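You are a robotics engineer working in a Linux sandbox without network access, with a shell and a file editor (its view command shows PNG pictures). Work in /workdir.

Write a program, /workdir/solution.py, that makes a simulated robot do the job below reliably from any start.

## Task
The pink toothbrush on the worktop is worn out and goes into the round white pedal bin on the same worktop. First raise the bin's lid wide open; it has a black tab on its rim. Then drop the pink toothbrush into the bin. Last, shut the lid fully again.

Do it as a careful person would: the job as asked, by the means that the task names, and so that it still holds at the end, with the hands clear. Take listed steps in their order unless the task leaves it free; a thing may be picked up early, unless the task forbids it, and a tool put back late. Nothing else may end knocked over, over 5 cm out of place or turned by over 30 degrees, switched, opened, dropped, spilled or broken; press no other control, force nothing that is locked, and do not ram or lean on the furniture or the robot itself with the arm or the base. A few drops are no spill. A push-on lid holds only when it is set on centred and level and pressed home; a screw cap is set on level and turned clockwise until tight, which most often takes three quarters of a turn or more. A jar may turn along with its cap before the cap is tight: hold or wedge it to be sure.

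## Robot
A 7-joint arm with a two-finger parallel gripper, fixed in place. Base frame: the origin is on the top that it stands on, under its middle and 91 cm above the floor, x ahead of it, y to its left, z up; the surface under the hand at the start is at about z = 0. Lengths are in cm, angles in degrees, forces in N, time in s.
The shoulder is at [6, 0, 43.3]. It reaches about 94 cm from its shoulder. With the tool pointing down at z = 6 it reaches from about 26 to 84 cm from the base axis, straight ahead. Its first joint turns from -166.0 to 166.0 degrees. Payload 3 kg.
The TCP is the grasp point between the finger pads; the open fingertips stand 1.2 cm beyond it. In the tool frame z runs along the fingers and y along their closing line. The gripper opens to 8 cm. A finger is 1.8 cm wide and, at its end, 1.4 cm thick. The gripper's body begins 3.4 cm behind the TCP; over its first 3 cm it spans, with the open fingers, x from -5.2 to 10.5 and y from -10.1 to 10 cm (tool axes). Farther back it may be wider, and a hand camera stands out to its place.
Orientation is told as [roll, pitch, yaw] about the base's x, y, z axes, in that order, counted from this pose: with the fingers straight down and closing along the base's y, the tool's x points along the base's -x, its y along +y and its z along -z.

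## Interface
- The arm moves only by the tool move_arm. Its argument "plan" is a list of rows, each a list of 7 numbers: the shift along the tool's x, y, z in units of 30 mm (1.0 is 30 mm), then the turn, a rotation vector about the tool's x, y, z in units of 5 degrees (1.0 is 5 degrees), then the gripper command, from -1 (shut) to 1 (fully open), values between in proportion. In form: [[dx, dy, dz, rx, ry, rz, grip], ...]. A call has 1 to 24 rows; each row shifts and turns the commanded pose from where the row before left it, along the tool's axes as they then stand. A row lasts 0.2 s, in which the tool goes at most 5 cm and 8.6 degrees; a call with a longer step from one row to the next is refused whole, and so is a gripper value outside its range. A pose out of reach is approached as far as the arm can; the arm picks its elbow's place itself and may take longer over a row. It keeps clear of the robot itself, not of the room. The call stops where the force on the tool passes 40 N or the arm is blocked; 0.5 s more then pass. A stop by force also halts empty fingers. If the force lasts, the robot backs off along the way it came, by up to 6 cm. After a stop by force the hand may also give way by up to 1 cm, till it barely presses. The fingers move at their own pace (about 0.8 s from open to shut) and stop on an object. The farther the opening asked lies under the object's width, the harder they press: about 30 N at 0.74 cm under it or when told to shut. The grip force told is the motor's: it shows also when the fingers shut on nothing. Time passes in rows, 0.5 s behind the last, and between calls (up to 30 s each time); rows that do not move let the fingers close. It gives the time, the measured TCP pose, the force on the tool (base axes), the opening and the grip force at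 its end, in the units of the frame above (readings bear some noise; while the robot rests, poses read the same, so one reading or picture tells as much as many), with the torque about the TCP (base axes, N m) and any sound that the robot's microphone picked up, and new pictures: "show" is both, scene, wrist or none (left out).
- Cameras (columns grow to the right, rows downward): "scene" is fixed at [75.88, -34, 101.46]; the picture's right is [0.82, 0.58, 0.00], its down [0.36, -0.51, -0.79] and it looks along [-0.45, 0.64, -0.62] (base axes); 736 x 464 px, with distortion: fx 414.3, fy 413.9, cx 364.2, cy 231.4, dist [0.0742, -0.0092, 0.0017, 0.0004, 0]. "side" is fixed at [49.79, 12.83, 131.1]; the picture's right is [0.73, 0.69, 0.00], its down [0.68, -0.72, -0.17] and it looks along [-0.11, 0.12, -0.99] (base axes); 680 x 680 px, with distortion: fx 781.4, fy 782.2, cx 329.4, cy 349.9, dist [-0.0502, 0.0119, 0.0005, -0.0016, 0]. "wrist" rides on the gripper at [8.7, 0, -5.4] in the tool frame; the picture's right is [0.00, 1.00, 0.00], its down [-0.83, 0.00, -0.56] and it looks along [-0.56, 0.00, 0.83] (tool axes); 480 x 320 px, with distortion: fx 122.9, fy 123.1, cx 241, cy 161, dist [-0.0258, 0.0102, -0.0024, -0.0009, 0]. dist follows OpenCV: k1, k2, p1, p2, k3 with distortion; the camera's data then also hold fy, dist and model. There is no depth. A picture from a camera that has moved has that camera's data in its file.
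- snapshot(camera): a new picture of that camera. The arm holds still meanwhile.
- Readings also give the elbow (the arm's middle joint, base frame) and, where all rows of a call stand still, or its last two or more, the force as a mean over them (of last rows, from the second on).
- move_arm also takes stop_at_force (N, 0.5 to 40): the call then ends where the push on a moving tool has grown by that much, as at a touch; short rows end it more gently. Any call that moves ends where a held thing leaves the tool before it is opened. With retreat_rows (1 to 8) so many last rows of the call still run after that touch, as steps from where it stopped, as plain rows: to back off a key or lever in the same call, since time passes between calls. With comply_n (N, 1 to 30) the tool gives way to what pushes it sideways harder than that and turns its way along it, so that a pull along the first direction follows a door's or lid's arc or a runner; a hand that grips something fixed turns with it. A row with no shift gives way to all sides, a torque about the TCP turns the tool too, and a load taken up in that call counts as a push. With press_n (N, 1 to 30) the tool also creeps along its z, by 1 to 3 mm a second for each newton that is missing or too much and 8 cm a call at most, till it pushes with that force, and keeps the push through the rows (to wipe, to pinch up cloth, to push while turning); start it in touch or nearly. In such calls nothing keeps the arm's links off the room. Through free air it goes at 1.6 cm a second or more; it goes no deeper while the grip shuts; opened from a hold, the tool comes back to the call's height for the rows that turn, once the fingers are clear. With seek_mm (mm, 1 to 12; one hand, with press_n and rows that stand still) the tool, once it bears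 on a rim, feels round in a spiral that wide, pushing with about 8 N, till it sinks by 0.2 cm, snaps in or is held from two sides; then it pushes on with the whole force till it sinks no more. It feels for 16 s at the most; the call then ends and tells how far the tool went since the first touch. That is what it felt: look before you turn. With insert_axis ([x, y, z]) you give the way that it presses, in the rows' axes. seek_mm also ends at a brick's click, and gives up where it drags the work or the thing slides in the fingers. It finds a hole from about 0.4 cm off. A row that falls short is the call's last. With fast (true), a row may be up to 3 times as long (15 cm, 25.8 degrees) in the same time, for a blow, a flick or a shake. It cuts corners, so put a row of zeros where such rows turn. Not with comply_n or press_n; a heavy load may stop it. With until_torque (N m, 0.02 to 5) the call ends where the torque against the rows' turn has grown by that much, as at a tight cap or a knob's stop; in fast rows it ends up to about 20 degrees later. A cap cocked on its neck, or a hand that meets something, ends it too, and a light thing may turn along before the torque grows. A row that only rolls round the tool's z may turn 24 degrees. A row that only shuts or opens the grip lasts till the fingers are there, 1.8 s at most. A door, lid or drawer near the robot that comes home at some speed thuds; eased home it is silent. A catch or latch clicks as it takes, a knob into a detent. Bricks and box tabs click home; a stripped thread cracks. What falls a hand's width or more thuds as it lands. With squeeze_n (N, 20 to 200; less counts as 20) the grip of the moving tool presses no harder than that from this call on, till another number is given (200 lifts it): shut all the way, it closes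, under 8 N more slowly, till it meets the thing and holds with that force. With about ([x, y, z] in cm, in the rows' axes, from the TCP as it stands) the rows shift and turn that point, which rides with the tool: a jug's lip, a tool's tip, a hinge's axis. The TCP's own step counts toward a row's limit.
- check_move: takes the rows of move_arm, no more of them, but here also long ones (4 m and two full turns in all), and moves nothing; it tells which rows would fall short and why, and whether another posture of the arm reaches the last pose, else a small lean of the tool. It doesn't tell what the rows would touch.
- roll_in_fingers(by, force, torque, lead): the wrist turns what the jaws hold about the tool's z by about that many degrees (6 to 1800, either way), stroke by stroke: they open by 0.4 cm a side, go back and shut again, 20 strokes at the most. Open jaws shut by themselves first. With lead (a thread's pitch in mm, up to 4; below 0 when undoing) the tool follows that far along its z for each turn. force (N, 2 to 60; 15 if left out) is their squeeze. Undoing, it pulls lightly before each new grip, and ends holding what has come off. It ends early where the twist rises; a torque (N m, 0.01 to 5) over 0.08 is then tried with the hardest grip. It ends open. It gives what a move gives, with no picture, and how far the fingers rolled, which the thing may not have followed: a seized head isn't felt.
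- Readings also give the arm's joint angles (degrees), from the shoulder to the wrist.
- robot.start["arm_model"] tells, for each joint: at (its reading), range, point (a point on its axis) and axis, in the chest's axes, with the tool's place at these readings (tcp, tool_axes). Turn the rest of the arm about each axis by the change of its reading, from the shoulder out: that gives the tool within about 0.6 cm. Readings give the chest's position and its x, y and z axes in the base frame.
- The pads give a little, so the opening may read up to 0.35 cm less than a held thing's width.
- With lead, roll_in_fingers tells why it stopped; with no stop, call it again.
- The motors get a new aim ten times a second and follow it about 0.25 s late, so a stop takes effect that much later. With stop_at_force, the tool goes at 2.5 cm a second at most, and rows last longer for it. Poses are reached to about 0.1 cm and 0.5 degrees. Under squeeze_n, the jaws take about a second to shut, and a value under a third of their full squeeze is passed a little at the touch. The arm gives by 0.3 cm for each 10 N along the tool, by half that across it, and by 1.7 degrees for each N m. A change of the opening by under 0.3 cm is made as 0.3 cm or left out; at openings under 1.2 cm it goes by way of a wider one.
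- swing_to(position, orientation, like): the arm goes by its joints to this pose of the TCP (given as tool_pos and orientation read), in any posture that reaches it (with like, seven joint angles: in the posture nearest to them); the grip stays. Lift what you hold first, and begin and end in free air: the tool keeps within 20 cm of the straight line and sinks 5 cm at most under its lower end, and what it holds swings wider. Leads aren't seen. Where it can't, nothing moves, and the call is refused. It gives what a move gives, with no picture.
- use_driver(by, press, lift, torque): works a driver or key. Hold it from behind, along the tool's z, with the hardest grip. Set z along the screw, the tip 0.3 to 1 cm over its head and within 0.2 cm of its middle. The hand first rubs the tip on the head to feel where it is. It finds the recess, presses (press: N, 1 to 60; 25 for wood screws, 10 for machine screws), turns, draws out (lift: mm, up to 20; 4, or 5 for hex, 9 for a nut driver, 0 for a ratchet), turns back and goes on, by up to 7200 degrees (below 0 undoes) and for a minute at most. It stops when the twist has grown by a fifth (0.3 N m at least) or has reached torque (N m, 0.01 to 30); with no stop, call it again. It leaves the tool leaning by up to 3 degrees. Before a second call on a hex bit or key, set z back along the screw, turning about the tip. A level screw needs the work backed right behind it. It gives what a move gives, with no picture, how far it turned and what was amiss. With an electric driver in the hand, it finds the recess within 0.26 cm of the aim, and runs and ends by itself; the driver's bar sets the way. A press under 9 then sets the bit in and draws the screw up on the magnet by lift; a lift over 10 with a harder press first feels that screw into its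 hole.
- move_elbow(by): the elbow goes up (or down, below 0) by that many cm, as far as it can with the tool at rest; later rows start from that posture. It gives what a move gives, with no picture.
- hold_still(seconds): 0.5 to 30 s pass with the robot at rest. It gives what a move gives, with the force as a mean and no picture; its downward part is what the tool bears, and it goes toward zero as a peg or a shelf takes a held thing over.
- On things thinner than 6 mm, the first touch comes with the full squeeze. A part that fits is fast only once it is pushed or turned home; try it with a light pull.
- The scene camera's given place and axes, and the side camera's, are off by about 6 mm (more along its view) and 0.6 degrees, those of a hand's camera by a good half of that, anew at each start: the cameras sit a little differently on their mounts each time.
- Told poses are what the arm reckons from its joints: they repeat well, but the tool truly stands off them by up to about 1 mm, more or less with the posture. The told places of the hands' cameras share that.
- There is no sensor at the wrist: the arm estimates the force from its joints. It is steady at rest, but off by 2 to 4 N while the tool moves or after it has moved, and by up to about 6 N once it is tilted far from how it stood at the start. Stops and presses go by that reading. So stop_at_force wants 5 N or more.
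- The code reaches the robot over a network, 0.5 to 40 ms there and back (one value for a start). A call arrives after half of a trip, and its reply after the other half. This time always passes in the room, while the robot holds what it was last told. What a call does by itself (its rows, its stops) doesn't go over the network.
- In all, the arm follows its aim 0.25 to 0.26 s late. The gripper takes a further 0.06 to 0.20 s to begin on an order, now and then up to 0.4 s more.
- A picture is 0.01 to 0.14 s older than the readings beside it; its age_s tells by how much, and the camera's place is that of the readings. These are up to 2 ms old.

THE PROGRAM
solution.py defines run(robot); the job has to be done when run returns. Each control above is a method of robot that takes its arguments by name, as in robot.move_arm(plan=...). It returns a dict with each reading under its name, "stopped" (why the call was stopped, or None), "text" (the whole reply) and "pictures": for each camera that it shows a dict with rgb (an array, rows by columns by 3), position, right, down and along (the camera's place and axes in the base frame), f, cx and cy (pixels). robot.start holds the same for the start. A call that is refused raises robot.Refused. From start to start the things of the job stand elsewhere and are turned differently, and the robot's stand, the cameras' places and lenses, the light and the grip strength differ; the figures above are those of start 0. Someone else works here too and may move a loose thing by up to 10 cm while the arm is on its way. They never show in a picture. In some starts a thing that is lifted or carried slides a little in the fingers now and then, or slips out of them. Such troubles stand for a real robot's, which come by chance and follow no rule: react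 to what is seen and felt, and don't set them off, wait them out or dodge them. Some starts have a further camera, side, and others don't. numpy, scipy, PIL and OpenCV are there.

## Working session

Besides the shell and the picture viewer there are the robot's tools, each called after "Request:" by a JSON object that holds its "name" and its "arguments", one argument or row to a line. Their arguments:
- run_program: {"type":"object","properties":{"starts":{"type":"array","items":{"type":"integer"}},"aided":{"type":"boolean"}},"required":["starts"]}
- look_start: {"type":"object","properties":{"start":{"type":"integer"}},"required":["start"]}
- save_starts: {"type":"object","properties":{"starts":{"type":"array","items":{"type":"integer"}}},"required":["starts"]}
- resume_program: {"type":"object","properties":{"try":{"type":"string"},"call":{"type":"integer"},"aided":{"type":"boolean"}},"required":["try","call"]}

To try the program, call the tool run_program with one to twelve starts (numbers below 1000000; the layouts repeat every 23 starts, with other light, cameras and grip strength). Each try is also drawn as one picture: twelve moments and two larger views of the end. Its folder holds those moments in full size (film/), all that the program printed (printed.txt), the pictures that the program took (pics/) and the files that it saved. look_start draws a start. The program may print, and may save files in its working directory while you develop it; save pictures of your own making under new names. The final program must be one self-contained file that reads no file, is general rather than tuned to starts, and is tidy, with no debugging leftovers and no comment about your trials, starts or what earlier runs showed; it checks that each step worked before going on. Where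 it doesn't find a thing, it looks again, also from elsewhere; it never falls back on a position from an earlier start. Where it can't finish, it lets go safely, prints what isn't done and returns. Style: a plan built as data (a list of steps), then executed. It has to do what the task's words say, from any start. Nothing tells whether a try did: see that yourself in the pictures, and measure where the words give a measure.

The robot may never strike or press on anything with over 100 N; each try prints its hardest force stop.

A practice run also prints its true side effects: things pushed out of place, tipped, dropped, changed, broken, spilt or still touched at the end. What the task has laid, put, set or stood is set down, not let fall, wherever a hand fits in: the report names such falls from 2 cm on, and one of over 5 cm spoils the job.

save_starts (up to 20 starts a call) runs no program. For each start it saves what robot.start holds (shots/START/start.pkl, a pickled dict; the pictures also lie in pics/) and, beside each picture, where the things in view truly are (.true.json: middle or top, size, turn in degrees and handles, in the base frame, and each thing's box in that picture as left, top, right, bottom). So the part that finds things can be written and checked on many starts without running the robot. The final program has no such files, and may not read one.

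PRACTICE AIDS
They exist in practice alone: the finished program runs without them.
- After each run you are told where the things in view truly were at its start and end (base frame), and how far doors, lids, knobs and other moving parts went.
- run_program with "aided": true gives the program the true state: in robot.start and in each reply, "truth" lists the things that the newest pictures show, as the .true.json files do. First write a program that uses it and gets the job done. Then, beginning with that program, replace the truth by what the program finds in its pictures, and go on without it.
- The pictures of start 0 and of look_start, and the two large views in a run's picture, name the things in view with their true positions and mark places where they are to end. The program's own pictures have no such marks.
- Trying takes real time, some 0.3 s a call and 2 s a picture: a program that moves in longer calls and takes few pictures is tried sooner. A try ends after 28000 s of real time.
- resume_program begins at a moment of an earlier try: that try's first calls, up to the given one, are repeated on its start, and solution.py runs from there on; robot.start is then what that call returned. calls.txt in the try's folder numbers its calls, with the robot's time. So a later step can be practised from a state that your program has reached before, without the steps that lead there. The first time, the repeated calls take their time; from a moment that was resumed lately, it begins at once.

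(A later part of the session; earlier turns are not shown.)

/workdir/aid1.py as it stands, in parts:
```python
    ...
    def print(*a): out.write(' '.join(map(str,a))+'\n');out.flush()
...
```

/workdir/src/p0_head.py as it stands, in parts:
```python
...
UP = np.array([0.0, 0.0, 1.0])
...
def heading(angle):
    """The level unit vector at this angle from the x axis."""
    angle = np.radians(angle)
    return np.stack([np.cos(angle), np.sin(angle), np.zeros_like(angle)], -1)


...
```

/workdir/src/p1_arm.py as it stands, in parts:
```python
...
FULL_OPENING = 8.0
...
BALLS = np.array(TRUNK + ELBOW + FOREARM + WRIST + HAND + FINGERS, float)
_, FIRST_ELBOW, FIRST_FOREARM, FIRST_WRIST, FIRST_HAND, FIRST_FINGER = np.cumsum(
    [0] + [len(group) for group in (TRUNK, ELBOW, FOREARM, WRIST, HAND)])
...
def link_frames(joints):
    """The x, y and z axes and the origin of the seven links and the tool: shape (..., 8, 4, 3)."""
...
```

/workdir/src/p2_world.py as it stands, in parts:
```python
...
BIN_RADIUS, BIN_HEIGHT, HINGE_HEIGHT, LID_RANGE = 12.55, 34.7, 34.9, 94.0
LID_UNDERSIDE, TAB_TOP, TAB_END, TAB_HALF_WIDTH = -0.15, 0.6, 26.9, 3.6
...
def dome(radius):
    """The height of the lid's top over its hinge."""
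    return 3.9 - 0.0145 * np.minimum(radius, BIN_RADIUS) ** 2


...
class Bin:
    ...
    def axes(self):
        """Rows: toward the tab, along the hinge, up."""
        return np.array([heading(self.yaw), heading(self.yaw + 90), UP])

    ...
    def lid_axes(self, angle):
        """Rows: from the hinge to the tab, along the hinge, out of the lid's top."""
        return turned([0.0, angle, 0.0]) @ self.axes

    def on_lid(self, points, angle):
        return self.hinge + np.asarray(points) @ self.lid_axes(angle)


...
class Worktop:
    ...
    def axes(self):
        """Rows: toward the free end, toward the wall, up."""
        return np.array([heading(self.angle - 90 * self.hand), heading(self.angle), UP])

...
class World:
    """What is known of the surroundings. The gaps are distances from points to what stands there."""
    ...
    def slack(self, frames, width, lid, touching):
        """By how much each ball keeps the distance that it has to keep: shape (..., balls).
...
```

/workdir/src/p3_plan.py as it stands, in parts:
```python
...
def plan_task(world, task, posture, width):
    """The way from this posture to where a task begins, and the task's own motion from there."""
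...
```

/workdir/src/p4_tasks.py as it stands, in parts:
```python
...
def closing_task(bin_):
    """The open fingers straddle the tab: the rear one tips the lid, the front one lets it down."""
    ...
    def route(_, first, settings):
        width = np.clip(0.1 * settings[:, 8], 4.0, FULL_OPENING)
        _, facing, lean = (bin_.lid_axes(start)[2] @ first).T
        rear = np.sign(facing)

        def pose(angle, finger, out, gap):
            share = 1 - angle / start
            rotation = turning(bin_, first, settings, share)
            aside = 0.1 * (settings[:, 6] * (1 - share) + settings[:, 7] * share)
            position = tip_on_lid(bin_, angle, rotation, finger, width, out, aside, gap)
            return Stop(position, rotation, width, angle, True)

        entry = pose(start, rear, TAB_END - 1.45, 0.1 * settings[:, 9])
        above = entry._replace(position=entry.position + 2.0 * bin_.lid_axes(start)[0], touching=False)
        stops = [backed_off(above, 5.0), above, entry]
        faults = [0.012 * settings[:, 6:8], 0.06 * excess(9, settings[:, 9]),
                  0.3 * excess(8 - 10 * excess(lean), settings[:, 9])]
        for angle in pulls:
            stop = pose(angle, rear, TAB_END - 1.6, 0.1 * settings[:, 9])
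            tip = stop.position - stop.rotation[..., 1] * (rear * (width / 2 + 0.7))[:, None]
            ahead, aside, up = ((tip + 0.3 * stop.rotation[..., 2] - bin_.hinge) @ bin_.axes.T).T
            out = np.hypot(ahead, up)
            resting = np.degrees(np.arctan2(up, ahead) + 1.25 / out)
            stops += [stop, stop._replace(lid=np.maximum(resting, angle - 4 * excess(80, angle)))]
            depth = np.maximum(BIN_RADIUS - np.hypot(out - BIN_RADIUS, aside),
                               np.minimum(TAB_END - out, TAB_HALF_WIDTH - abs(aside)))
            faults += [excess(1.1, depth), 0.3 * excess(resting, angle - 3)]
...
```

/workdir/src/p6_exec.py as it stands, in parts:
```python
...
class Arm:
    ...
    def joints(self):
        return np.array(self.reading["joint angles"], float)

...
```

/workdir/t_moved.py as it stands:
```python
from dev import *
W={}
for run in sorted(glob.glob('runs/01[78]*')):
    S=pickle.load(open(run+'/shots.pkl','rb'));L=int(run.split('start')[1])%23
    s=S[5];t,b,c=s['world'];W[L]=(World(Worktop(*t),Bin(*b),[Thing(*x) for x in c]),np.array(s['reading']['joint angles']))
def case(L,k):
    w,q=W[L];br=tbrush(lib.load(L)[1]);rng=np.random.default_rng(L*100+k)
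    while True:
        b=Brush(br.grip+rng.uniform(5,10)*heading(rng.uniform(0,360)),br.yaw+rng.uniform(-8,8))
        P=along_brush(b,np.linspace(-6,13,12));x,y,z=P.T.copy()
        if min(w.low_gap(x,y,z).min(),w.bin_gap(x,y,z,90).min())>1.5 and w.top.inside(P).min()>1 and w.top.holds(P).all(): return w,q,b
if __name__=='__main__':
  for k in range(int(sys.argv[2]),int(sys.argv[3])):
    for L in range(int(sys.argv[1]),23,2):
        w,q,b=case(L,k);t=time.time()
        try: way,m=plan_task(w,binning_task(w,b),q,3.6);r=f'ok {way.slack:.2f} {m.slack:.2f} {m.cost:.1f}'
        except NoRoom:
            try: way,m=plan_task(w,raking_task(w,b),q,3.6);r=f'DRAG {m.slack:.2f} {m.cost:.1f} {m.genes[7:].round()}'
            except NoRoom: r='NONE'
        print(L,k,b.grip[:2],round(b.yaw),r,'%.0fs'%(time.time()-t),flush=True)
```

```bash
cd /workdir; cat calls.py; python calls.py 021_start132 210 245; ls runs/021_start132 runs/021_start132/film; cat t_close2.py; cat dbg.py
```

```text
from dev import *
np.set_printoptions(precision=2,suppress=True,linewidth=220)
C=pickle.load(open(f'runs/{sys.argv[1]}/calls.pkl','rb'))
for c in C:
    r=c['r']
    if float(sys.argv[2])<=r['clock']<=float(sys.argv[3]):
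        p,R=pose_of(r);low=p[2]-abs(R[2])@[.9,r['gripper_width']/2+1.4,1.2]
        print(r['clock'],len(c['k'].get('plan',[])),{k:v for k,v in c['k'].items() if k!='plan'},r['tool_pos'],r['orientation'],'low %.2f'%low,'F',r['contact_force'],'w',r['gripper_width'],r['joint angles'],r['stopped'] or '')
213.6 8 {} [29.55, -33.8, 56.92] [31.5, 21.9, -32.5] low 54.09 F [0.5, -0.1, -0.1] w 3.56 [1.1, -11.5, -60.0, 104.2, 11.9, 112.7, -15.2] 
215.7 8 {} [13.61, -34.37, 62.86] [60.3, 22.6, -35.0] low 59.42 F [0.5, 1.4, 0.3] w 3.56 [-3.9, -18.2, -78.5, 100.2, 24.0, 134.0, -16.0] 
217.2 5 {} [9.49, -33.47, 70.09] [64.9, 14.1, -39.9] low 66.58 F [1.5, 1.7, -0.2] w 3.56 [-13.7, -23.0, -73.5, 94.9, 32.7, 138.0, -11.0] 
218.6 4 {} [7.48, -30.1, 79.83] [64.5, 4.4, -47.4] low 76.38 F [1.4, 0.3, 1.2] w 3.56 [-25.2, -29.5, -61.3, 89.2, 41.7, 136.2, -0.8] 
220.3 6 {} [15.66, -25.16, 84.82] [61.8, 4.3, -49.5] low 81.39 F [1.4, 0.5, 0.7] w 3.56 [-34.8, -31.8, -42.0, 92.9, 47.5, 127.9, 9.7] 
222.4 8 {} [34.45, -22.07, 76.25] [54.8, 17.4, -50.2] low 72.84 F [1.3, 1.0, 0.7] w 3.56 [-33.8, -27.3, -23.3, 107.4, 46.8, 109.2, 17.7] 
224.2 6 {} [44.73, -19.05, 64.92] [48.6, 30.0, -53.6] low 61.72 F [1.5, 0.6, 0.4] w 3.56 [-30.5, -19.5, -15.7, 116.7, 47.8, 97.5, 22.5] 
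226.1 1 {} [44.7, -19.06, 64.88] [48.9, 30.1, -53.5] low 61.38 F [0.9, 0.9, 0.9] w 4.45 [-30.6, -19.6, -15.7, 116.9, 48.0, 97.5, 22.4] 
229.6 8 {'stop_at_force': 15} [47.03, -15.34, 59.94] [50.6, 29.8, -50.1] low 56.40 F [0.7, 0.6, 0.9] w 4.45 [-30.8, -19.8, -10.7, 124.5, 51.0, 91.3, 17.4] 
232.5 12 {} [38.4, -23.97, 54.51] [79.2, 39.2, -52.9] low 51.01 F [1.4, 0.9, 0.4] w 4.45 [-37.7, -20.4, -26.9, 140.5, 66.2, 95.2, 6.7] 
236.1 15 {} [34.05, -34.99, 39.75] [75.3, 48.1, -69.7] low 36.54 F [1.3, 2.0, 0.9] w 4.45 [-41.5, 4.9, -36.7, 135.9, 70.6, 96.8, -4.2] 
237.8 6 {'stop_at_force': 15} [34.06, -34.97, 36.72] [69.9, 47.6, -73.5] low 33.48 F [2.0, 1.2, 0.7] w 4.45 [-41.0, 7.4, -36.2, 136.2, 69.9, 93.7, -6.3] 
242.3 20 {'stop_at_force': 15} [34.03, -35.11, 34.4] [66.6, 47.9, -75.9] low 31.18 F [1.4, 1.0, 0.2] w 4.45 [-40.9, 10.2, -35.9, 135.9, 70.0, 92.2, -7.6] 
243.8 5 {} [28.94, -38.08, 36.06] [67.2, 47.6, -76.0] low 32.83 F [1.2, 1.3, 1.2] w 4.45 [-45.5, 11.5, -39.3, 131.9, 65.2, 98.4, -7.8] 
runs/021_start132:
calls.pkl
calls.txt
film
film.png
out.txt
pics
printed.txt
shots.pkl
solution.py

runs/021_start132/film:
00_0s.png
01_27s.png
02_51s.png
03_71s.png
04_110s.png
05_128s.png
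06_169s.png
07_216s.png
08_257s.png
09_331s.png
10_384s.png
11_440s.png
from t_moved import *
L=17;w,q=W[L]
for lid in map(float,sys.argv[1:]):
    radii = np.linspace(0, BIN_RADIUS, 6)[:, None, None];out=''
    outline = radii * heading(np.arange(0.0, 360.0, 10.0)) + dome(radii) * UP + [BIN_RADIUS, 0, 0]
    b=w.bin;ov=(b.on_lid(outline,lid)@w.top.axes[1]).max()-w.top.wall
    c=b.centre-ov*w.top.axes[1];w2=World(w.top,Bin(c[0],c[1],b.yaw,lid),w.clutter)
    for name,task,wd in [('close',closing_task,3.6)]:
        try:
            way,m=plan_task(w2,task(w2.bin),q,wd);out+=f' {name}{lid:.0f} {m.slack:.2f}/{m.cost:.1f}'
            sl=w2.slack(link_frames(m.joints[2]),m.stops[2].width,lid,True);out+=f' {BALLS[FIRST_ELBOW+sl.argmin()]} z {w2.bin.lid_axes(lid)@m.stops[2].rotation[:,2]}'
        except NoRoom: out+=f' {name}{lid:.0f} NONE'
    print(out,flush=True)


import pickle,time,builtins,traceback
_run=run
def run(robot):
    out=open('out.txt','w');T0=time.time();G=globals()
    def log(*a): out.write('%4.0f '%(time.time()-T0)+' '.join(map(str,a))+'\n');out.flush()
    G['print']=lambda *a:(log('PRINT',*a),builtins.print(*a))
    np.set_printoptions(precision=1,suppress=True,linewidth=200)
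    SHOTS=[];J=[];CALLS=[]
    def wrap(owner,name,after):
        f=G[name] if owner is None else getattr(owner,name)
        def g(*a,**k):
            t=time.time()
            try: r=f(*a,**k)
            except Trouble as e:
                if name in('plan_task','call'): log(name,'RAISED',e,'%.0fs'%(time.time()-t),*[J[0].arm.reading[k] for k in('clock','tool_pos','orientation','gripper_width','contact_force')])
                raise
            after(r,*a,**k);return r
        G.__setitem__(name,g) if owner is None else setattr(owner,name,g)
    fb=lambda b:'None' if b is None else '(%.1f %.1f %.1f %.1f)'%astuple(b)
    wrap(Job,'__init__',lambda r,j,*a:J.append(j))
    def snap(r,j,cam):
        SHOTS.append(dict(cam=cam,reading=r,error=j.camera_errors[cam],world=j.world and (astuple(j.world.top),astuple(j.world.bin),[tuple(c) for c in j.world.clutter])))
    wrap(Job,'snapshot',snap)
    wrap(None,'plan_task',lambda r,w,task,*a:log('plan',task.route.__qualname__.split('_task')[0],'way %.2f slack %.2f cost %.2f'%(r[0].slack,r[1].slack,r[1].cost),r[1].joints[0].round(),r[1].genes[7:].round()))
    wrap(Job,'refitted',lambda r,*a:log('  refit slack %.2f cost %.2f'%(r.slack,r.cost)))
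    wrap(Arm,'travel',lambda r,arm,way:r or log('  TRAVEL OFF'))
    wrap(Job,'track_bin',lambda r,j:log('track',len(SHOTS)-1,fb(j.world.bin),'like %.2f'%likeness([r],j.world.bin),len(j.bin_views)))
    wrap(None,'find_bin',lambda r,v:log('find_bin',fb(r)))
    wrap(None,'find_worktop',lambda r,*a:log('top %.0f'%r[0],np.array(astuple(r[1]))))
    wrap(None,'find_clutter',lambda r,*a:log('clutter',[np.r_[c.middle[:2],c.height].round().tolist() for c in r],J[0].camera_errors))
    wrap(None,'sight_brush',lambda r,*a:log('  sight',len(SHOTS)-1,r and (r.brush.grip[:2],'%.0f pink %.2f head %.3f d %.0f'%(r.brush.yaw%360,*r[1:]))))
    wrap(None,'lies_in_bin',lambda r,*a:log('inbin',r))
    wrap(None,'widest_opening',lambda r,*a:log('final',r))
    def called(_,arm,c,**k):
        r=arm.reading;w=J[0].world;CALLS.append(dict(c=c,k=k,r={a:b for a,b in r.items() if a!='pictures'},world=w and (astuple(w.top),astuple(w.bin))));h=[x for x in r['text'].split('\n') if 'heard' in x]
        if h or length(np.array(r['contact_force']))>9 or (len(k.get('plan',[]))==1 and not any(k['plan'][0][:6])): log('     #%d'%(len(CALLS)+len(SHOTS)),h,r['contact_force'],'w',r['gripper_width'],r['tool_pos'],'t',r['clock'])
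    wrap(Arm,'call',called)
    try: _run(robot)
    except Exception: log(traceback.format_exc());raise
    finally:
        log('clock',J[0].arm.reading['clock']);pickle.dump(SHOTS,open('shots.pkl','wb'));pickle.dump(CALLS,open('calls.pkl','wb'))
```

View /workdir/runs/021_start132/film.png

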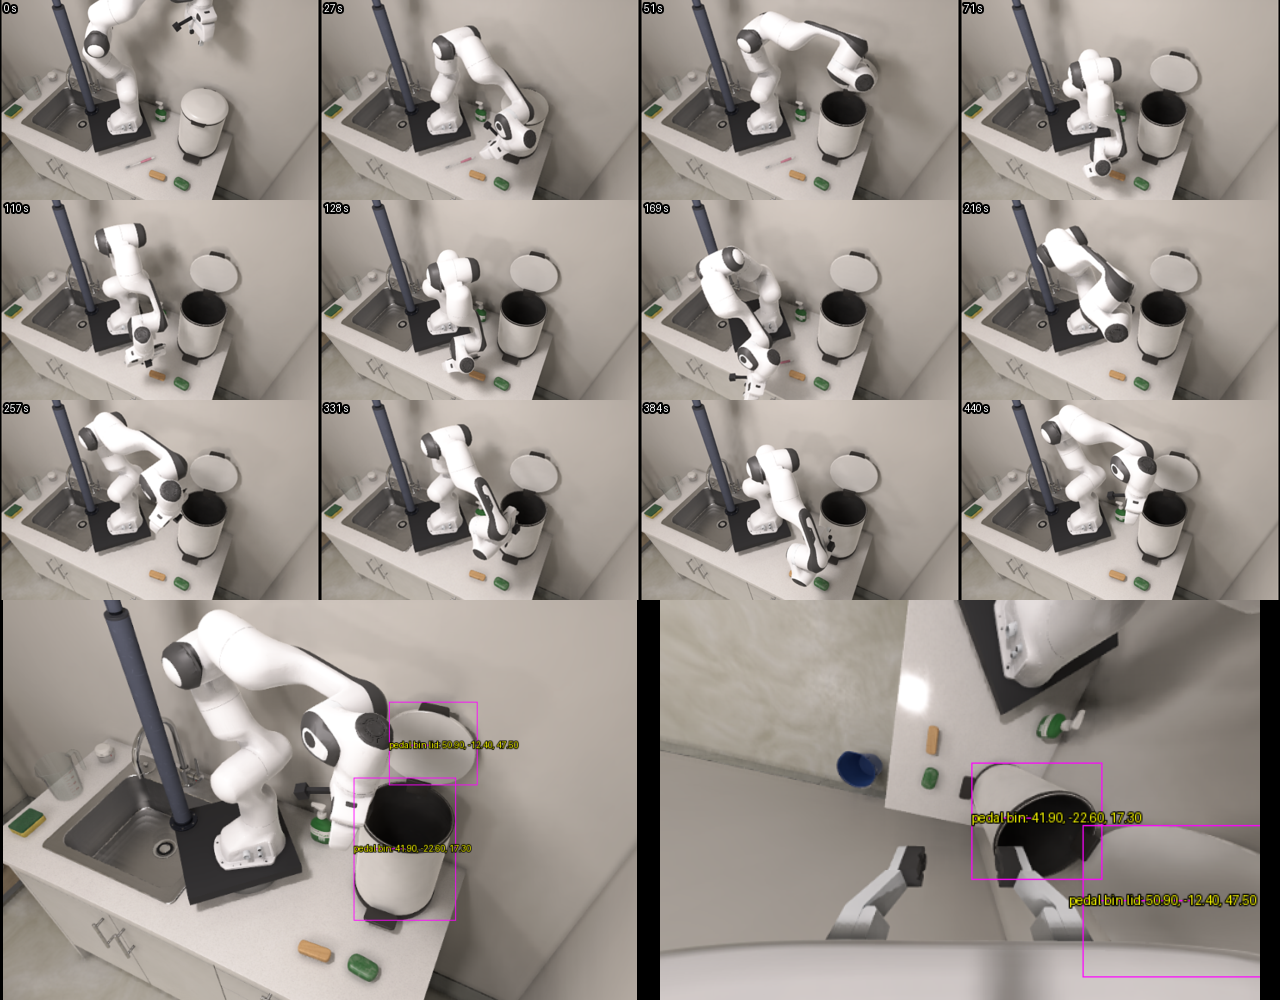

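```bash
cd /workdir; cat t_moved.py | head -40; cat dev.py; cat t_close.py; cat build.py
```

```text
from dev import *
W={}
for run in sorted(glob.glob('runs/01[78]*')):
    S=pickle.load(open(run+'/shots.pkl','rb'));L=int(run.split('start')[1])%23
    s=S[5];t,b,c=s['world'];W[L]=(World(Worktop(*t),Bin(*b),[Thing(*x) for x in c]),np.array(s['reading']['joint angles']))
def case(L,k):
    w,q=W[L];br=tbrush(lib.load(L)[1]);rng=np.random.default_rng(L*100+k)
    while True:
        b=Brush(br.grip+rng.uniform(5,10)*heading(rng.uniform(0,360)),br.yaw+rng.uniform(-8,8))
        P=along_brush(b,np.linspace(-6,13,12));x,y,z=P.T.copy()
        if min(w.low_gap(x,y,z).min(),w.bin_gap(x,y,z,90).min())>1.5 and w.top.inside(P).min()>1 and w.top.holds(P).all(): return w,q,b
if __name__=='__main__':
  for k in range(int(sys.argv[2]),int(sys.argv[3])):
    for L in range(int(sys.argv[1]),23,2):
        w,q,b=case(L,k);t=time.time()
        try: way,m=plan_task(w,binning_task(w,b),q,3.6);r=f'ok {way.slack:.2f} {m.slack:.2f} {m.cost:.1f}'
        except NoRoom:
            try: way,m=plan_task(w,raking_task(w,b),q,3.6);r=f'DRAG {m.slack:.2f} {m.cost:.1f} {m.genes[7:].round()}'
            except NoRoom: r='NONE'
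        print(L,k,b.grip[:2],round(b.yaw),r,'%.0fs'%(time.time()-t),flush=True)
import os
os.environ['OMP_NUM_THREADS']=os.environ['OPENBLAS_NUM_THREADS']='1'
import sys,time,pickle,json,glob,build,lib
exec(compile(build.text(),'sol','exec'))
np.set_printoptions(precision=1,suppress=True,linewidth=200)
WN={0:90,6:90,21:90,2:0,7:0,8:0,20:0,22:0,10:135}
WD=[21.6,15,16.2,15.3,18.4,15,14.7,22.4,13.3,15,31,24,16.7,16.3,13.9,27,18.7,15.5,19.6,18.7,20.2,17.8,14.5]
def true_world(i):
    s,T=lib.load(i);b=T['pedal bin'];L=i%23
    bn=Bin(b['centre'][0],b['centre'][1],b['yaw']-90.)
    a=WN.get(L,45);w=bn.centre@heading(a)+WD[L];w=round((w-29.7)/5)*5+29.7
    top=Worktop(a,1,w-62,bn.centre@heading(a-90)+14)
    return s,T,World(top,bn)
def tb(T):
    b=T['pedal bin'];return Bin(b['centre'][0],b['centre'][1],b['yaw']-90.,T['pedal bin lid']['now'])
def berr(b,t):
    d=np.array(astuple(b))-astuple(t);d[2]=(d[2]+180)%360-180;return d
def tbrush(T):
    t=T['toothbrush'];h=np.array(t['handles'][0]);d=np.array(t['centre'])-h;return Brush(h+.3*d/length(d),np.degrees(np.arctan2(d[1],d[0])))
def hand_view(pic,reading,e):
    return View(dict(pic,position=pic['position']+pose_of(reading)[1]@e),reading)
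def start_views(s,cams=('wrist','scene')):
    e=camera_error(View(s['pictures']['wrist'],s),s)
    return [hand_view(s['pictures'][c],s,e) if c=='wrist' else View(s['pictures'][c],s) for c in cams],e
RUNS=[f'012_start{i}' for i in (1,2,3,5,6,8,13,17,20,22)]+[f'015_start{i}' for i in (9,10,13,14,20)]+['011_start19']
def overlay(v,b=None,z=2,gain=1.2):
    im=cv2.resize(np.clip(v.rgb[:,:,::-1]*gain,0,255).astype(np.uint8),None,fx=z,fy=z,interpolation=cv2.INTER_CUBIC)
    if b is not None:
        for d,c in zip(bin_outline(v,b)[::-1],((0,255,0),(0,0,255))):
            cv2.drawContours(im,cv2.findContours((cv2.resize(d.astype(np.float32),None,fx=z,fy=z)>.5).astype(np.uint8),1,1)[0],-1,c,1)
    return im
def logs(run):
    s,T=lib.load(int(run.split('start')[1]));V,e=start_views(s);L=pickle.load(open(f'runs/{run}/log.pkl','rb'))
    return s,T,V,[(x['tag'],hand_view(x['pics']['wrist'],x['reading'],e),x['truth'],x) for x in L if 'wrist' in x['pics']]
def camera_error(v,s): return hand_camera_error([s])
from t_moved import *
for L in map(int,sys.argv[1:]):
    w,q=W[L];out=f'{L}:'
    for lid in (w.bin.lid if L not in(3,8,9,12,17,19,22) else 88.5,94.,84.):
        radii = np.linspace(0, BIN_RADIUS, 6)[:, None, None]
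        outline = radii * heading(np.arange(0.0, 360.0, 10.0)) + dome(radii) * UP + [BIN_RADIUS, 0, 0]
        b=w.bin;ov=max((b.on_lid(outline,max(lid,88.5) if lid!=84 else 94)@w.top.axes[1]).max()-w.top.wall,0)
        if L not in(3,8,9,12,17,19,22) and lid in(94.,84.): continue
        c=b.centre-ov*w.top.axes[1];w2=World(w.top,Bin(c[0],c[1],b.yaw,lid),w.clutter)
        for name,task,wd in [('close',closing_task,3.6)]+[('ease',easing_task,0)]*(lid==94):
            t=time.time()
            try: way,m=plan_task(w2,task(w2.bin),q,wd);out+=f' {name}{lid:.0f} {m.slack:.2f}/{m.cost:.1f}'
            except NoRoom: out+=f' {name}{lid:.0f} NONE'
    print(out,flush=True)
import sys,glob
def text(extra=()):
    return ''.join(open(f).read() for f in sorted(glob.glob('/workdir/src/p*.py')))+''.join(open(f).read() for f in extra)
if __name__=='__main__':
    open('/workdir/solution.py','w').write(text(sys.argv[1:]))
```

```bash
cd /workdir; python - <<'E'
p='src/p4_tasks.py';s=open(p).read()
s=s.replace("""        width = np.clip(0.1 * settings[:, 8], 4.0, FULL_OPENING)
""","""        width, behind = np.clip(0.1 * settings[:, 8], 4.0, FULL_OPENING), np.maximum(0.1 * settings[:, 9], 0.1)
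""")
s=s.replace("entry = pose(start, rear, TAB_END - 1.45, 0.1 * settings[:, 9])","entry = pose(start, rear, TAB_END - 1.45, behind)")
s=s.replace("stop = pose(angle, rear, TAB_END - 1.6, 0.1 * settings[:, 9])","stop = pose(angle, rear, TAB_END - 1.6, behind)")
open(p,'w').write(s)
E
cat > t_close3.py <<'E'
from t_moved import *
for L in map(int,sys.argv[1].split(',')):
  w,q=W[L]
  for lid in map(float,sys.argv[2:]):
    radii = np.linspace(0, BIN_RADIUS, 6)[:, None, None];out=f'L{L}'
    outline = radii * heading(np.arange(0.0, 360.0, 10.0)) + dome(radii) * UP + [BIN_RADIUS, 0, 0]
    b=w.bin;ov=max((b.on_lid(outline,lid)@w.top.axes[1]).max()-w.top.wall,0)
    c=b.centre-ov*w.top.axes[1];w2=World(w.top,Bin(c[0],c[1],b.yaw,lid),w.clutter)
    t=time.time()
    try:
        way,m=plan_task(w2,closing_task(w2.bin),q,3.6);out+=f' close{lid:.0f} {m.slack:.2f}/{m.cost:.1f} {m.genes[7:].round()}'
        sl=w2.slack(link_frames(m.joints[2]),m.stops[2].width,lid,True);out+=f' {BALLS[FIRST_ELBOW+sl.argmin()]} z {(w2.bin.lid_axes(lid)@m.stops[2].rotation[:,2]).round(2).tolist()} y {(w2.bin.lid_axes(lid)@m.stops[2].rotation[:,1]).round(2).tolist()}'
    except NoRoom: out+=f' close{lid:.0f} NONE'
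    print(out,'%.0fs'%(time.time()-t),flush=True)
E
(python t_close3.py 17 85 87 88.5 90 92 94 > /tmp/a.txt &  python t_close3.py 9,22,3,12,8,19 88.5 91 > /tmp/b.txt; wait); cat /tmp/a.txt /tmp/b.txt
```

```text
L17 close85 0.71/0.8 [-40.  41.  -3.  -7. -13.  -3. -24.  -3.  64.   5.] [ 7.   0.   9.  -4.6  1.4] z [-0.8, 0.24, 0.55] y [0.28, -0.67, 0.69] 3s
L17 close87 0.65/1.0 [-42.  33.  -5.  -2. -19.   2. -24.  -3.  60.   3.] [ 7.   0.   2.7 -5.5  2.2] z [-0.7, 0.22, 0.68] y [0.4, -0.67, 0.63] 2s
L17 close88 0.55/1.2 [-42.  34. -13.   0. -25.   7. -24.  -4.  58.   2.] [ 7.   0.   2.7 -5.5  2.2] z [-0.62, 0.21, 0.76] y [0.46, -0.68, 0.56] 2s
L17 close90 0.51/1.6 [  4.  36.  -5.   5. -25.   7.   6.   4.  68.   1.] [ 7.   0.   9.  -4.6  1.4] z [-0.58, -0.12, 0.81] y [0.69, 0.46, 0.56] 8s
L17 close92 0.15/1.8 [-10.  30.  -7.  -1. -22.  -0. -12.  -1.  69.   1.] [7.  0.  0.7 0.3 0.9] z [-0.5, 0.12, 0.86] y [0.73, -0.47, 0.49] 9s
L17 close94 -0.18/3.3 [ 16.  13.   4.   3. -16.   9. -19.   7.  63.   1.] [7.  0.  0.7 0.3 0.9] z [-0.43, 0.12, 0.89] y [0.86, -0.24, 0.45] 10s
L9 close88 0.57/1.1 [-17.  29. -29.  16. -10.  11.  19.   7.  53.   3.] [ 7.   0.  -2.7 -5.5  2.2] z [-0.71, -0.22, 0.67] y [-0.39, -0.68, -0.63] 3s
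L9 close91 0.63/1.1 [-17.  25. -36.  25. -14.  14.  24.   4.  73.   3.] [ 7.   0.  -2.7 -5.5  2.2] z [-0.63, -0.27, 0.73] y [-0.46, -0.62, -0.63] 3s
L22 close88 0.71/0.7 [-70.  61. -40. -17.   1. -21. -24.  -3.  62.   6.] [ 7.   0.   9.  -4.6  1.4] z [-0.81, 0.35, 0.46] y [-0.01, -0.81, 0.59] 2s
L22 close91 0.64/1.0 [-47.  36. -14.   3. -21.   8. -24.  -3.  69.   3.] [ 7.   0.   2.7 -5.5  2.2] z [-0.63, 0.24, 0.74] y [0.52, -0.58, 0.63] 2s
L3 close88 0.60/1.0 [-29.  39.  -8. -19. -16.   5.  24.  26.  80.   6.] [ 7.   0.   2.7 -5.5  2.2] z [-0.79, -0.38, 0.47] y [0.58, -0.71, 0.39] 3s
L3 close91 0.74/0.9 [-14.  31. -36.  24. -15.  10.  21.   1.  74.   5.] [ 7.   0.   2.7 -5.5  2.2] z [-0.68, -0.27, 0.68] y [0.46, 0.56, 0.69] 3s
L12 close88 0.69/0.8 [-65.  33.  -6.  15.   9.  17.  24.  26.  80.   9.] [ 7.   0.   2.7 -5.5  2.2] z [-0.75, -0.62, 0.24] y [0.59, -0.46, 0.66] 3s
L12 close91 0.69/0.8 [-63.  36.  -9.  17.  10.  18.  24.  26.  80.   9.] [ 7.   0.   2.7 -5.5  2.2] z [-0.72, -0.66, 0.23] y [0.61, -0.43, 0.67] 2s
L8 close88 0.94/0.5 [ 29.  61. -25.  -3.   7.   2.  -1.  -3.  58.  18.] [ 7.   0.   0.  -5.5  2.2] z [-0.99, -0.1, 0.13] y [0.1, 0.24, 0.97] 2s
L8 close91 0.93/0.5 [ 23.  66. -26.  -4.   9.  -1.   0.  -3.  56.  18.] [ 7.   0.   0.  -5.5  2.2] z [-1.0, -0.03, 0.09] y [0.08, 0.14, 0.99] 2s
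L19 close88 0.69/0.7 [-48.  26. -25.   3.  10.  22.  24.  26.  80.   9.] [ 7.   0.   2.7 -5.5  2.2] z [-0.79, -0.55, 0.27] y [0.56, -0.48, 0.68] 3s
L19 close91 0.69/1.0 [-46.  37. -11.  13.   8.   4.  11.  26.  72.   8.] [ 7.   0.   2.7 -5.5  2.2] z [-0.9, -0.22, 0.37] y [0.36, 0.06, 0.93] 3s
```

```bash
cd /workdir; python build.py dbg.py; python -c "
for s in (155,178,201,170,160,167,157,150,164,169): print(s,s%23)"
```

```text
155 17
178 17
201 17
170 9
160 22
167 6
157 19
150 12
164 3
169 8
```

Request:
{"name": "run_program", "arguments": {
  "starts": [155,178,201,170,160,167,157,150,164,169]
}}

```text
start 155: the program ran to its end; ended at 237 s after 138 calls; force stops 0; side effects: none; picture: runs/022_start155/film.png
truly, at the start (base frame, cm): pedal bin lid middle [42.4, -22.4, 36.3], turned to -0.0 degrees (shut 0.0, open 94.0); toothbrush middle [4.2, -24.5, 0.8], turned -177.0 degrees; pedal bin middle [42.5, -22.3, 17.3], turned -40.0 degrees
truly, at the end (base frame, cm): pedal bin lid middle [42.0, -22.4, 36.3], turned to -0.0 degrees (shut 0.0, open 94.0); pedal bin middle [42.1, -22.3, 17.3], turned -41.0 degrees
truly, parts that move: pedal bin lid turns from 0 (shut) to 94 (open) degrees: -0 at the start, -0 to 86.3 on the way, -0 at the end; pedal turns from 0 (shut) to 6 (open) degrees: -0 at the start, -0 to -0 on the way, -0 at the end; soap dispenser pump slides from 0 (shut) to 13 (open) mm: -0 at the start, -0 to -0 on the way, -0 at the end
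drop the toothbrush into the bin: a move was stopped (stopped in row 6: the held thing left the tool; the commanded pose is now the measured one)
Done: the toothbrush is in the bin and the lid is shut.

start 178: the program ran to its end; ended at 203 s after 109 calls; force stops 0; side effects: none; picture: runs/022_start178/film.png
truly, at the start (base frame, cm): pedal bin lid middle [42.4, -22.4, 36.3], turned to -0.0 degrees (shut 0.0, open 94.0); toothbrush middle [4.2, -24.5, 0.8], turned -177.0 degrees; pedal bin middle [42.5, -22.3, 17.3], turned -40.0 degrees
truly, at the end (base frame, cm): pedal bin lid middle [41.8, -22.4, 36.3], turned to -0.0 degrees (shut 0.0, open 94.0); pedal bin middle [41.8, -22.4, 17.3], turned -42.0 degrees
truly, parts that move: pedal bin lid turns from 0 (shut) to 94 (open) degrees: -0 at the start, -0 to 88.2 on the way, -0 at the end; pedal turns from 0 (shut) to 6 (open) degrees: -0 at the start, -0 to -0 on the way, -0 at the end; soap dispenser pump slides from 0 (shut) to 13 (open) mm: -0 at the start, -0 to -0 on the way, -0 at the end; top sink unit drawer slides from 0 (shut) to 475 (open) mm: 0 at the start, 0 to 0 on the way, 0 at the end
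drop the toothbrush into the bin: the toothbrush lies otherwise than it did
Done: the toothbrush is in the bin and the lid is shut.

start 201: the program ran to its end; ended at 255 s after 153 calls; force stops 0; side effects: none; picture: runs/022_start201/film.png
truly, at the start (base frame, cm): pedal bin lid middle [42.4, -22.4, 36.3], turned to -0.0 degrees (shut 0.0, open 94.0); toothbrush middle [4.2, -24.5, 0.8], turned -177.0 degrees; pedal bin middle [42.5, -22.3, 17.3], turned -40.0 degrees
truly, at the end (base frame, cm): pedal bin lid middle [41.8, -22.6, 36.3], turned to -0.0 degrees (shut 0.0, open 94.0); pedal bin middle [41.9, -22.5, 17.3], turned -42.0 degrees
truly, parts that move: pedal bin lid turns from 0 (shut) to 94 (open) degrees: -0 at the start, -0 to 88.3 on the way, -0 at the end; pedal turns from 0 (shut) to 6 (open) degrees: -0 at the start, -0 to -0 on the way, -0 at the end; soap dispenser pump slides from 0 (shut) to 13 (open) mm: -0 at the start, -0 to -0 on the way, -0 at the end; top sink unit drawer slides from 0 (shut) to 475 (open) mm: 0 at the start, 0 to 0 on the way, 0 at the end; second sink unit drawer slides from 0 (shut) to 475 (open) mm: 0 at the start, 0 to 0 on the way, 0 at the end; third sink unit drawer slides from 0 (shut) to 475 (open) mm: 0 at the start, 0 to 0 on the way, 0 at the end
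drop the toothbrush into the bin: a move was stopped (stopped in row 8: the held thing left the tool; the commanded pose is now the measured one)
drop the toothbrush into the bin: a move was stopped (stopped in row 4: the held thing left the tool; the commanded pose is now the measured one)
Done: the toothbrush is in the bin and the lid is shut.

start 170: the program ran to its end; ended at 208 s after 121 calls; force stops 0; side effects: none; picture: runs/022_start170/film.png
truly, at the start (base frame, cm): pedal bin lid middle [58.5, -16.7, 36.3], turned to -0.0 degrees (shut 0.0, open 94.0); toothbrush middle [20.9, -35.7, 0.8], turned -82.0 degrees; pedal bin middle [58.6, -16.6, 17.3], turned -61.0 degrees
truly, at the end (base frame, cm): pedal bin lid middle [58.2, -18.4, 36.3], turned to -0.0 degrees (shut 0.0, open 94.0); pedal bin middle [58.3, -18.4, 17.3], turned -55.0 degrees
truly, parts that move: pedal bin lid turns from 0 (shut) to 94 (open) degrees: -0 at the start, -0 to 88.8 on the way, -0 at the end; pedal turns from 0 (shut) to 6 (open) degrees: -0 at the start, -0 to -0 on the way, -0 at the end; soap dispenser pump slides from 0 (shut) to 13 (open) mm: -0 at the start, -0 to -0 on the way, -0 at the end; top sink unit drawer slides from 0 (shut) to 475 (open) mm: 0 at the start, 0 to 0 on the way, 0 at the end; second sink unit drawer slides from 0 (shut) to 475 (open) mm: 0 at the start, 0 to 0 on the way, 0 at the end
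drop the toothbrush into the bin: a move was stopped (stopped in row 6: the held thing left the tool; the commanded pose is now the measured one)
Done: the toothbrush is in the bin and the lid is shut.

start 160: the program ran to its end; ended at 174 s after 96 calls; force stops 0; side effects: none; picture: runs/022_start160/film.png
truly, at the start (base frame, cm): pedal bin lid middle [35.1, -51.7, 36.3], turned to -0.0 degrees (shut 0.0, open 94.0); toothbrush middle [12.1, -21.8, 0.8], turned -169.0 degrees; pedal bin middle [35.2, -51.7, 17.3], turned -71.0 degrees
truly, at the end (base frame, cm): pedal bin lid middle [33.0, -51.2, 36.3], turned to -0.0 degrees (shut 0.0, open 94.0); pedal bin middle [33.1, -51.1, 17.3], turned -77.0 degrees
truly, parts that move: pedal bin lid turns from 0 (shut) to 94 (open) degrees: -0 at the start, -0 to 88.9 on the way, -0 at the end; pedal turns from 0 (shut) to 6 (open) degrees: -0 at the start, -0 to -0 on the way, -0 at the end; soap dispenser pump slides from 0 (shut) to 13 (open) mm: -0 at the start, -0 to -0 on the way, -0 at the end
Done: the toothbrush is in the bin and the lid is shut.

start 167: the program ran to its end; ended at 242 s after 118 calls; force stops 0; side effects: none; picture: runs/022_start167/film.png
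truly, at the start (base frame, cm): pedal bin lid middle [42.0, 19.7, 36.3], turned to -0.0 degrees (shut 0.0, open 94.0); toothbrush middle [13.0, -21.6, 0.8], turned -15.0 degrees; pedal bin middle [42.1, 19.7, 17.3], turned -88.0 degrees
truly, at the end (base frame, cm): pedal bin lid middle [42.2, 19.6, 36.3], turned to -0.0 degrees (shut 0.0, open 94.0); pedal bin middle [42.3, 19.6, 17.3], turned -88.0 degrees
truly, parts that move: pedal bin lid turns from 0 (shut) to 94 (open) degrees: -0 at the start, -0 to 89.4 on the way, -0 at the end; soap dispenser pump slides from 0 (shut) to 13 (open) mm: -0 at the start, -0 to -0 on the way, -0 at the end; pedal turns from 0 (shut) to 6 (open) degrees: -0 at the start, -0 to -0 on the way, -0 at the end; top sink unit drawer slides from 0 (shut) to 475 (open) mm: 0 at the start, 0 to 0 on the way, 0 at the end; second sink unit drawer slides from 0 (shut) to 475 (open) mm: 0 at the start, 0 to 0 on the way, 0 at the end
Done: the toothbrush is in the bin and the lid is shut.

start 157: the program ran to its end; ended at 183 s after 101 calls; force stops 0; side effects: none; picture: runs/022_start157/film.png
truly, at the start (base frame, cm): pedal bin lid middle [54.7, -10.3, 36.3], turned to -0.0 degrees (shut 0.0, open 94.0); toothbrush middle [28.9, 1.6, 0.8], turned 95.0 degrees; pedal bin middle [54.8, -10.3, 17.3], turned -91.0 degrees
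truly, at the end (base frame, cm): pedal bin lid middle [54.7, -10.3, 36.3], turned to -0.0 degrees (shut 0.0, open 94.0); pedal bin middle [54.8, -10.3, 17.3], turned -91.0 degrees
truly, parts that move: pedal bin lid turns from 0 (shut) to 94 (open) degrees: -0 at the start, -0 to 88.3 on the way, -0 at the end; pedal turns from 0 (shut) to 6 (open) degrees: -0 at the start, -0 to -0 on the way, -0 at the end; soap dispenser pump slides from 0 (shut) to 13 (open) mm: -0 at the start, -0 to -0 on the way, -0 at the end
Done: the toothbrush is in the bin and the lid is shut.

start 150: the program ran to its end; ended at 204 s after 117 calls; force stops 0; side effects: none; picture: runs/022_start150/film.png
truly, at the start (base frame, cm): pedal bin lid middle [47.5, -8.3, 36.3], turned to -0.0 degrees (shut 0.0, open 94.0); toothbrush middle [27.2, -33.2, 0.8], turned 128.0 degrees; pedal bin middle [47.6, -8.3, 17.3], turned -103.0 degrees
truly, at the end (base frame, cm): pedal bin lid middle [47.4, -8.4, 36.3], turned to -0.0 degrees (shut 0.0, open 94.0); pedal bin middle [47.5, -8.4, 17.3], turned -102.0 degrees
truly, parts that move: pedal bin lid turns from 0 (shut) to 94 (open) degrees: -0 at the start, -0 to 87.3 on the way, -0 at the end; pedal turns from 0 (shut) to 6 (open) degrees: -0 at the start, -0 to -0 on the way, -0 at the end; soap dispenser pump slides from 0 (shut) to 13 (open) mm: -0 at the start, -0 to -0 on the way, -0 at the end; top sink unit drawer slides from 0 (shut) to 475 (open) mm: 0 at the start, 0 to 0 on the way, 0 at the end; second sink unit drawer slides from 0 (shut) to 475 (open) mm: 0 at the start, 0 to 0 on the way, 0 at the end
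shut the lid: a move was stopped (stopped in row 8: the force on the tool changed by as much as was asked; the commanded pose now lies on the row's line, as far along as the tool got)
Done: the toothbrush is in the bin and the lid is shut.

start 164: the program ran to its end; ended at 163 s after 88 calls; force stops 0; side effects: none; picture: runs/022_start164/film.png
truly, at the start (base frame, cm): pedal bin lid middle [53.0, -19.2, 36.3], turned to -0.0 degrees (shut 0.0, open 94.0); toothbrush middle [16.6, -16.0, 0.8], turned 163.0 degrees; pedal bin middle [53.1, -19.2, 17.3], turned -64.0 degrees
truly, at the end (base frame, cm): pedal bin lid middle [52.5, -19.9, 36.3], turned to -0.0 degrees (shut 0.0, open 94.0); pedal bin middle [52.6, -19.9, 17.3], turned -61.0 degrees
truly, parts that move: pedal bin lid turns from 0 (shut) to 94 (open) degrees: -0 at the start, -0 to 87.9 on the way, -0 at the end; pedal turns from 0 (shut) to 6 (open) degrees: -0 at the start, -0 to -0 on the way, -0 at the end; soap dispenser pump slides from 0 (shut) to 13 (open) mm: -0 at the start, -0 to -0 on the way, -0 at the end; top sink unit drawer slides from 0 (shut) to 475 (open) mm: 0 at the start, 0 to 0 on the way, 0 at the end; second sink unit drawer slides from 0 (shut) to 475 (open) mm: 0 at the start, 0 to 0 on the way, 0 at the end; third sink unit drawer slides from 0 (shut) to 475 (open) mm: 0 at the start, 0 to 0 on the way, 0 at the end
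Done: the toothbrush is in the bin and the lid is shut.

start 169: the program ran to its end; ended at 174 s after 96 calls; force stops 0; side effects: none; picture: runs/022_start169/film.png
truly, at the start (base frame, cm): pedal bin lid middle [36.8, -47.7, 36.3], turned to -0.0 degrees (shut 0.0, open 94.0); toothbrush middle [10.3, -18.4, 0.8], turned 98.0 degrees; pedal bin middle [36.8, -47.6, 17.3], turned -25.0 degrees
truly, at the end (base frame, cm): pedal bin lid middle [34.0, -47.2, 36.3], turned to -0.0 degrees (shut 0.0, open 94.0); pedal bin middle [34.0, -47.1, 17.3], turned -21.0 degrees
truly, parts that move: pedal bin lid turns from 0 (shut) to 94 (open) degrees: -0 at the start, -0 to 85.9 on the way, -0 at the end; pedal turns from 0 (shut) to 6 (open) degrees: -0 at the start, -0 to -0 on the way, -0 at the end; top sink unit drawer slides from 0 (shut) to 475 (open) mm: 0 at the start, 0 to 0 on the way, 0 at the end; soap dispenser pump slides from 0 (shut) to 13 (open) mm: -0 at the start, -0 to -0 on the way, -0 at the end; second sink unit drawer slides from 0 (shut) to 475 (open) mm: 0 at the start, 0 to 0 on the way, 0 at the end
Done: the toothbrush is in the bin and the lid is shut.
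```

```bash
cd /workdir; tail -22 runs/022_start150/out.txt; python audit.py 022
```

```text
 135      #50 [] [-0.3, -1.4, 0.5] w 1.42 [30.04, -36.97, 1.42] t 92.3
 142 track 10 (47.5 -8.3 167.9 92.8) like 0.74 2
 143      #56 ['heard: thud'] [0.7, -0.9, 1.4] w 3.6 [50.51, -10.97, 39.3] t 106.1
 146 plan looking way 1.00 slack 0.98 cost 0.01 [-19. -13.   8. 116.   1.  86.  -6.] []
 151 track 11 (47.5 -8.4 167.9 93.1) like 0.87 3
 151 inbin True
 162 plan closing way 1.00 slack 0.68 cost 1.07 [-17.  -3. -16.  96.  38.  88.  26.] [-39.  44.  19.  -0.   3.   9.  24.  26.  80.  10.]
 172 track 12 (47.4 -8.4 167.5 93.2) like 0.58 3
 173   refit slack 0.68 cost 1.11
 174      #75 [] [0.5, -1.1, 1.1] w 8.0 [58.24, -18.64, 64.96] t 133.7
 176 call RAISED a move was stopped (stopped in row 8: the force on the tool changed by as much as was asked; the commanded pose now lies on the row's line, as far along as the tool got) 2s 137.1 [59.79, -16.2, 61.27] [34.8, 17.7, -55.3] 7.98 [-0.2, -3.0, 3.3]
 177 PRINT shut the lid: a move was stopped (stopped in row 8: the force on the tool changed by as much as was asked; the commanded pose now lies on the row's line, as far along as the tool got)
 178 plan looking way 1.00 slack 0.98 cost 0.03 [ -2. -53. -27. 138. -16. 103.   4.] []
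 192 track 15 (47.6 -8.3 167.9 87.2) like 0.96 1
 194 plan closing way 1.00 slack 0.69 cost 1.07 [  2. -17. -29. 111.  32.  74.  30.] [-62.  34.   7.   9.   5.  18.  24.  26.  80.  10.]
 204 track 16 (47.6 -8.4 167.8 86.9) like 0.91 2
 205   refit slack 0.69 cost 1.07
 205      #95 [] [-0.9, 1.3, -0.7] w 8.0 [54.8, -17.19, 64.94] t 165.9
 234 track 19 (47.5 -8.3 167.6 0.1) like 0.92 1
 236 plan looking way 1.00 slack 0.98 cost 0.03 [  2. -57. -23. 141. -19. 104. -13.] []
 247 PRINT Done: the toothbrush is in the bin and the lid is shut.
 247 clock 204.5
022_start150 L12 room 5.2@18#12 low 1.8@91#35 binarm 4.7@118#26 F 6@48 thud [106.1] off 0 inbin 1 0
022_start155 L17 room 1.7@210#51 low 0.6@91#42 binarm 7.2@134#28 F 10@92 thud [180.7, 222.3] off 0 inbin 1 0
022_start157 L19 room 5.6@14#10 low 2.1@97#21 binarm 3.7@89#24 F 4@38 thud [112.1] off 0 inbin 1 0
022_start160 L22 room 2.1@147#51 low 2.2@96#35 binarm 4.4@125#28 F 5@58 thud [110.9] off 0 inbin 1 0
022_start164 L3 room 2.9@136#51 low 1.1@89#47 binarm 2.9@83#24 F 9@158 thud [105.5] off 0 inbin 1 0
022_start167 L6 room 3.1@227#24 low 0.7@135#35 binarm 4.4@154#25 F 6@59 thud [153.5] off 0 inbin 1 0
022_start169 L8 room 5.2@139#40 low 1.9@91#47 binarm 4.9@106#21 F 5@53 thud [106.8] off 0 inbin 1 0
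022_start170 L9 room 2.3@177#48 low 2.9@119#42 binarm 7.5@177#26 F 6@39 thud [134.1] off 0 inbin 1 0
022_start178 L17 room 1.9@176#51 low 0.3@130#51 binarm 7.4@145#28 F 5@33 thud [146.1, 188.3] off 0 inbin 1 0
022_start201 L17 room 1.7@228#51 low 0.8@99#42 binarm 6.1@194#28 F 8@202 thud [195.1] off 0 inbin 1 0
```

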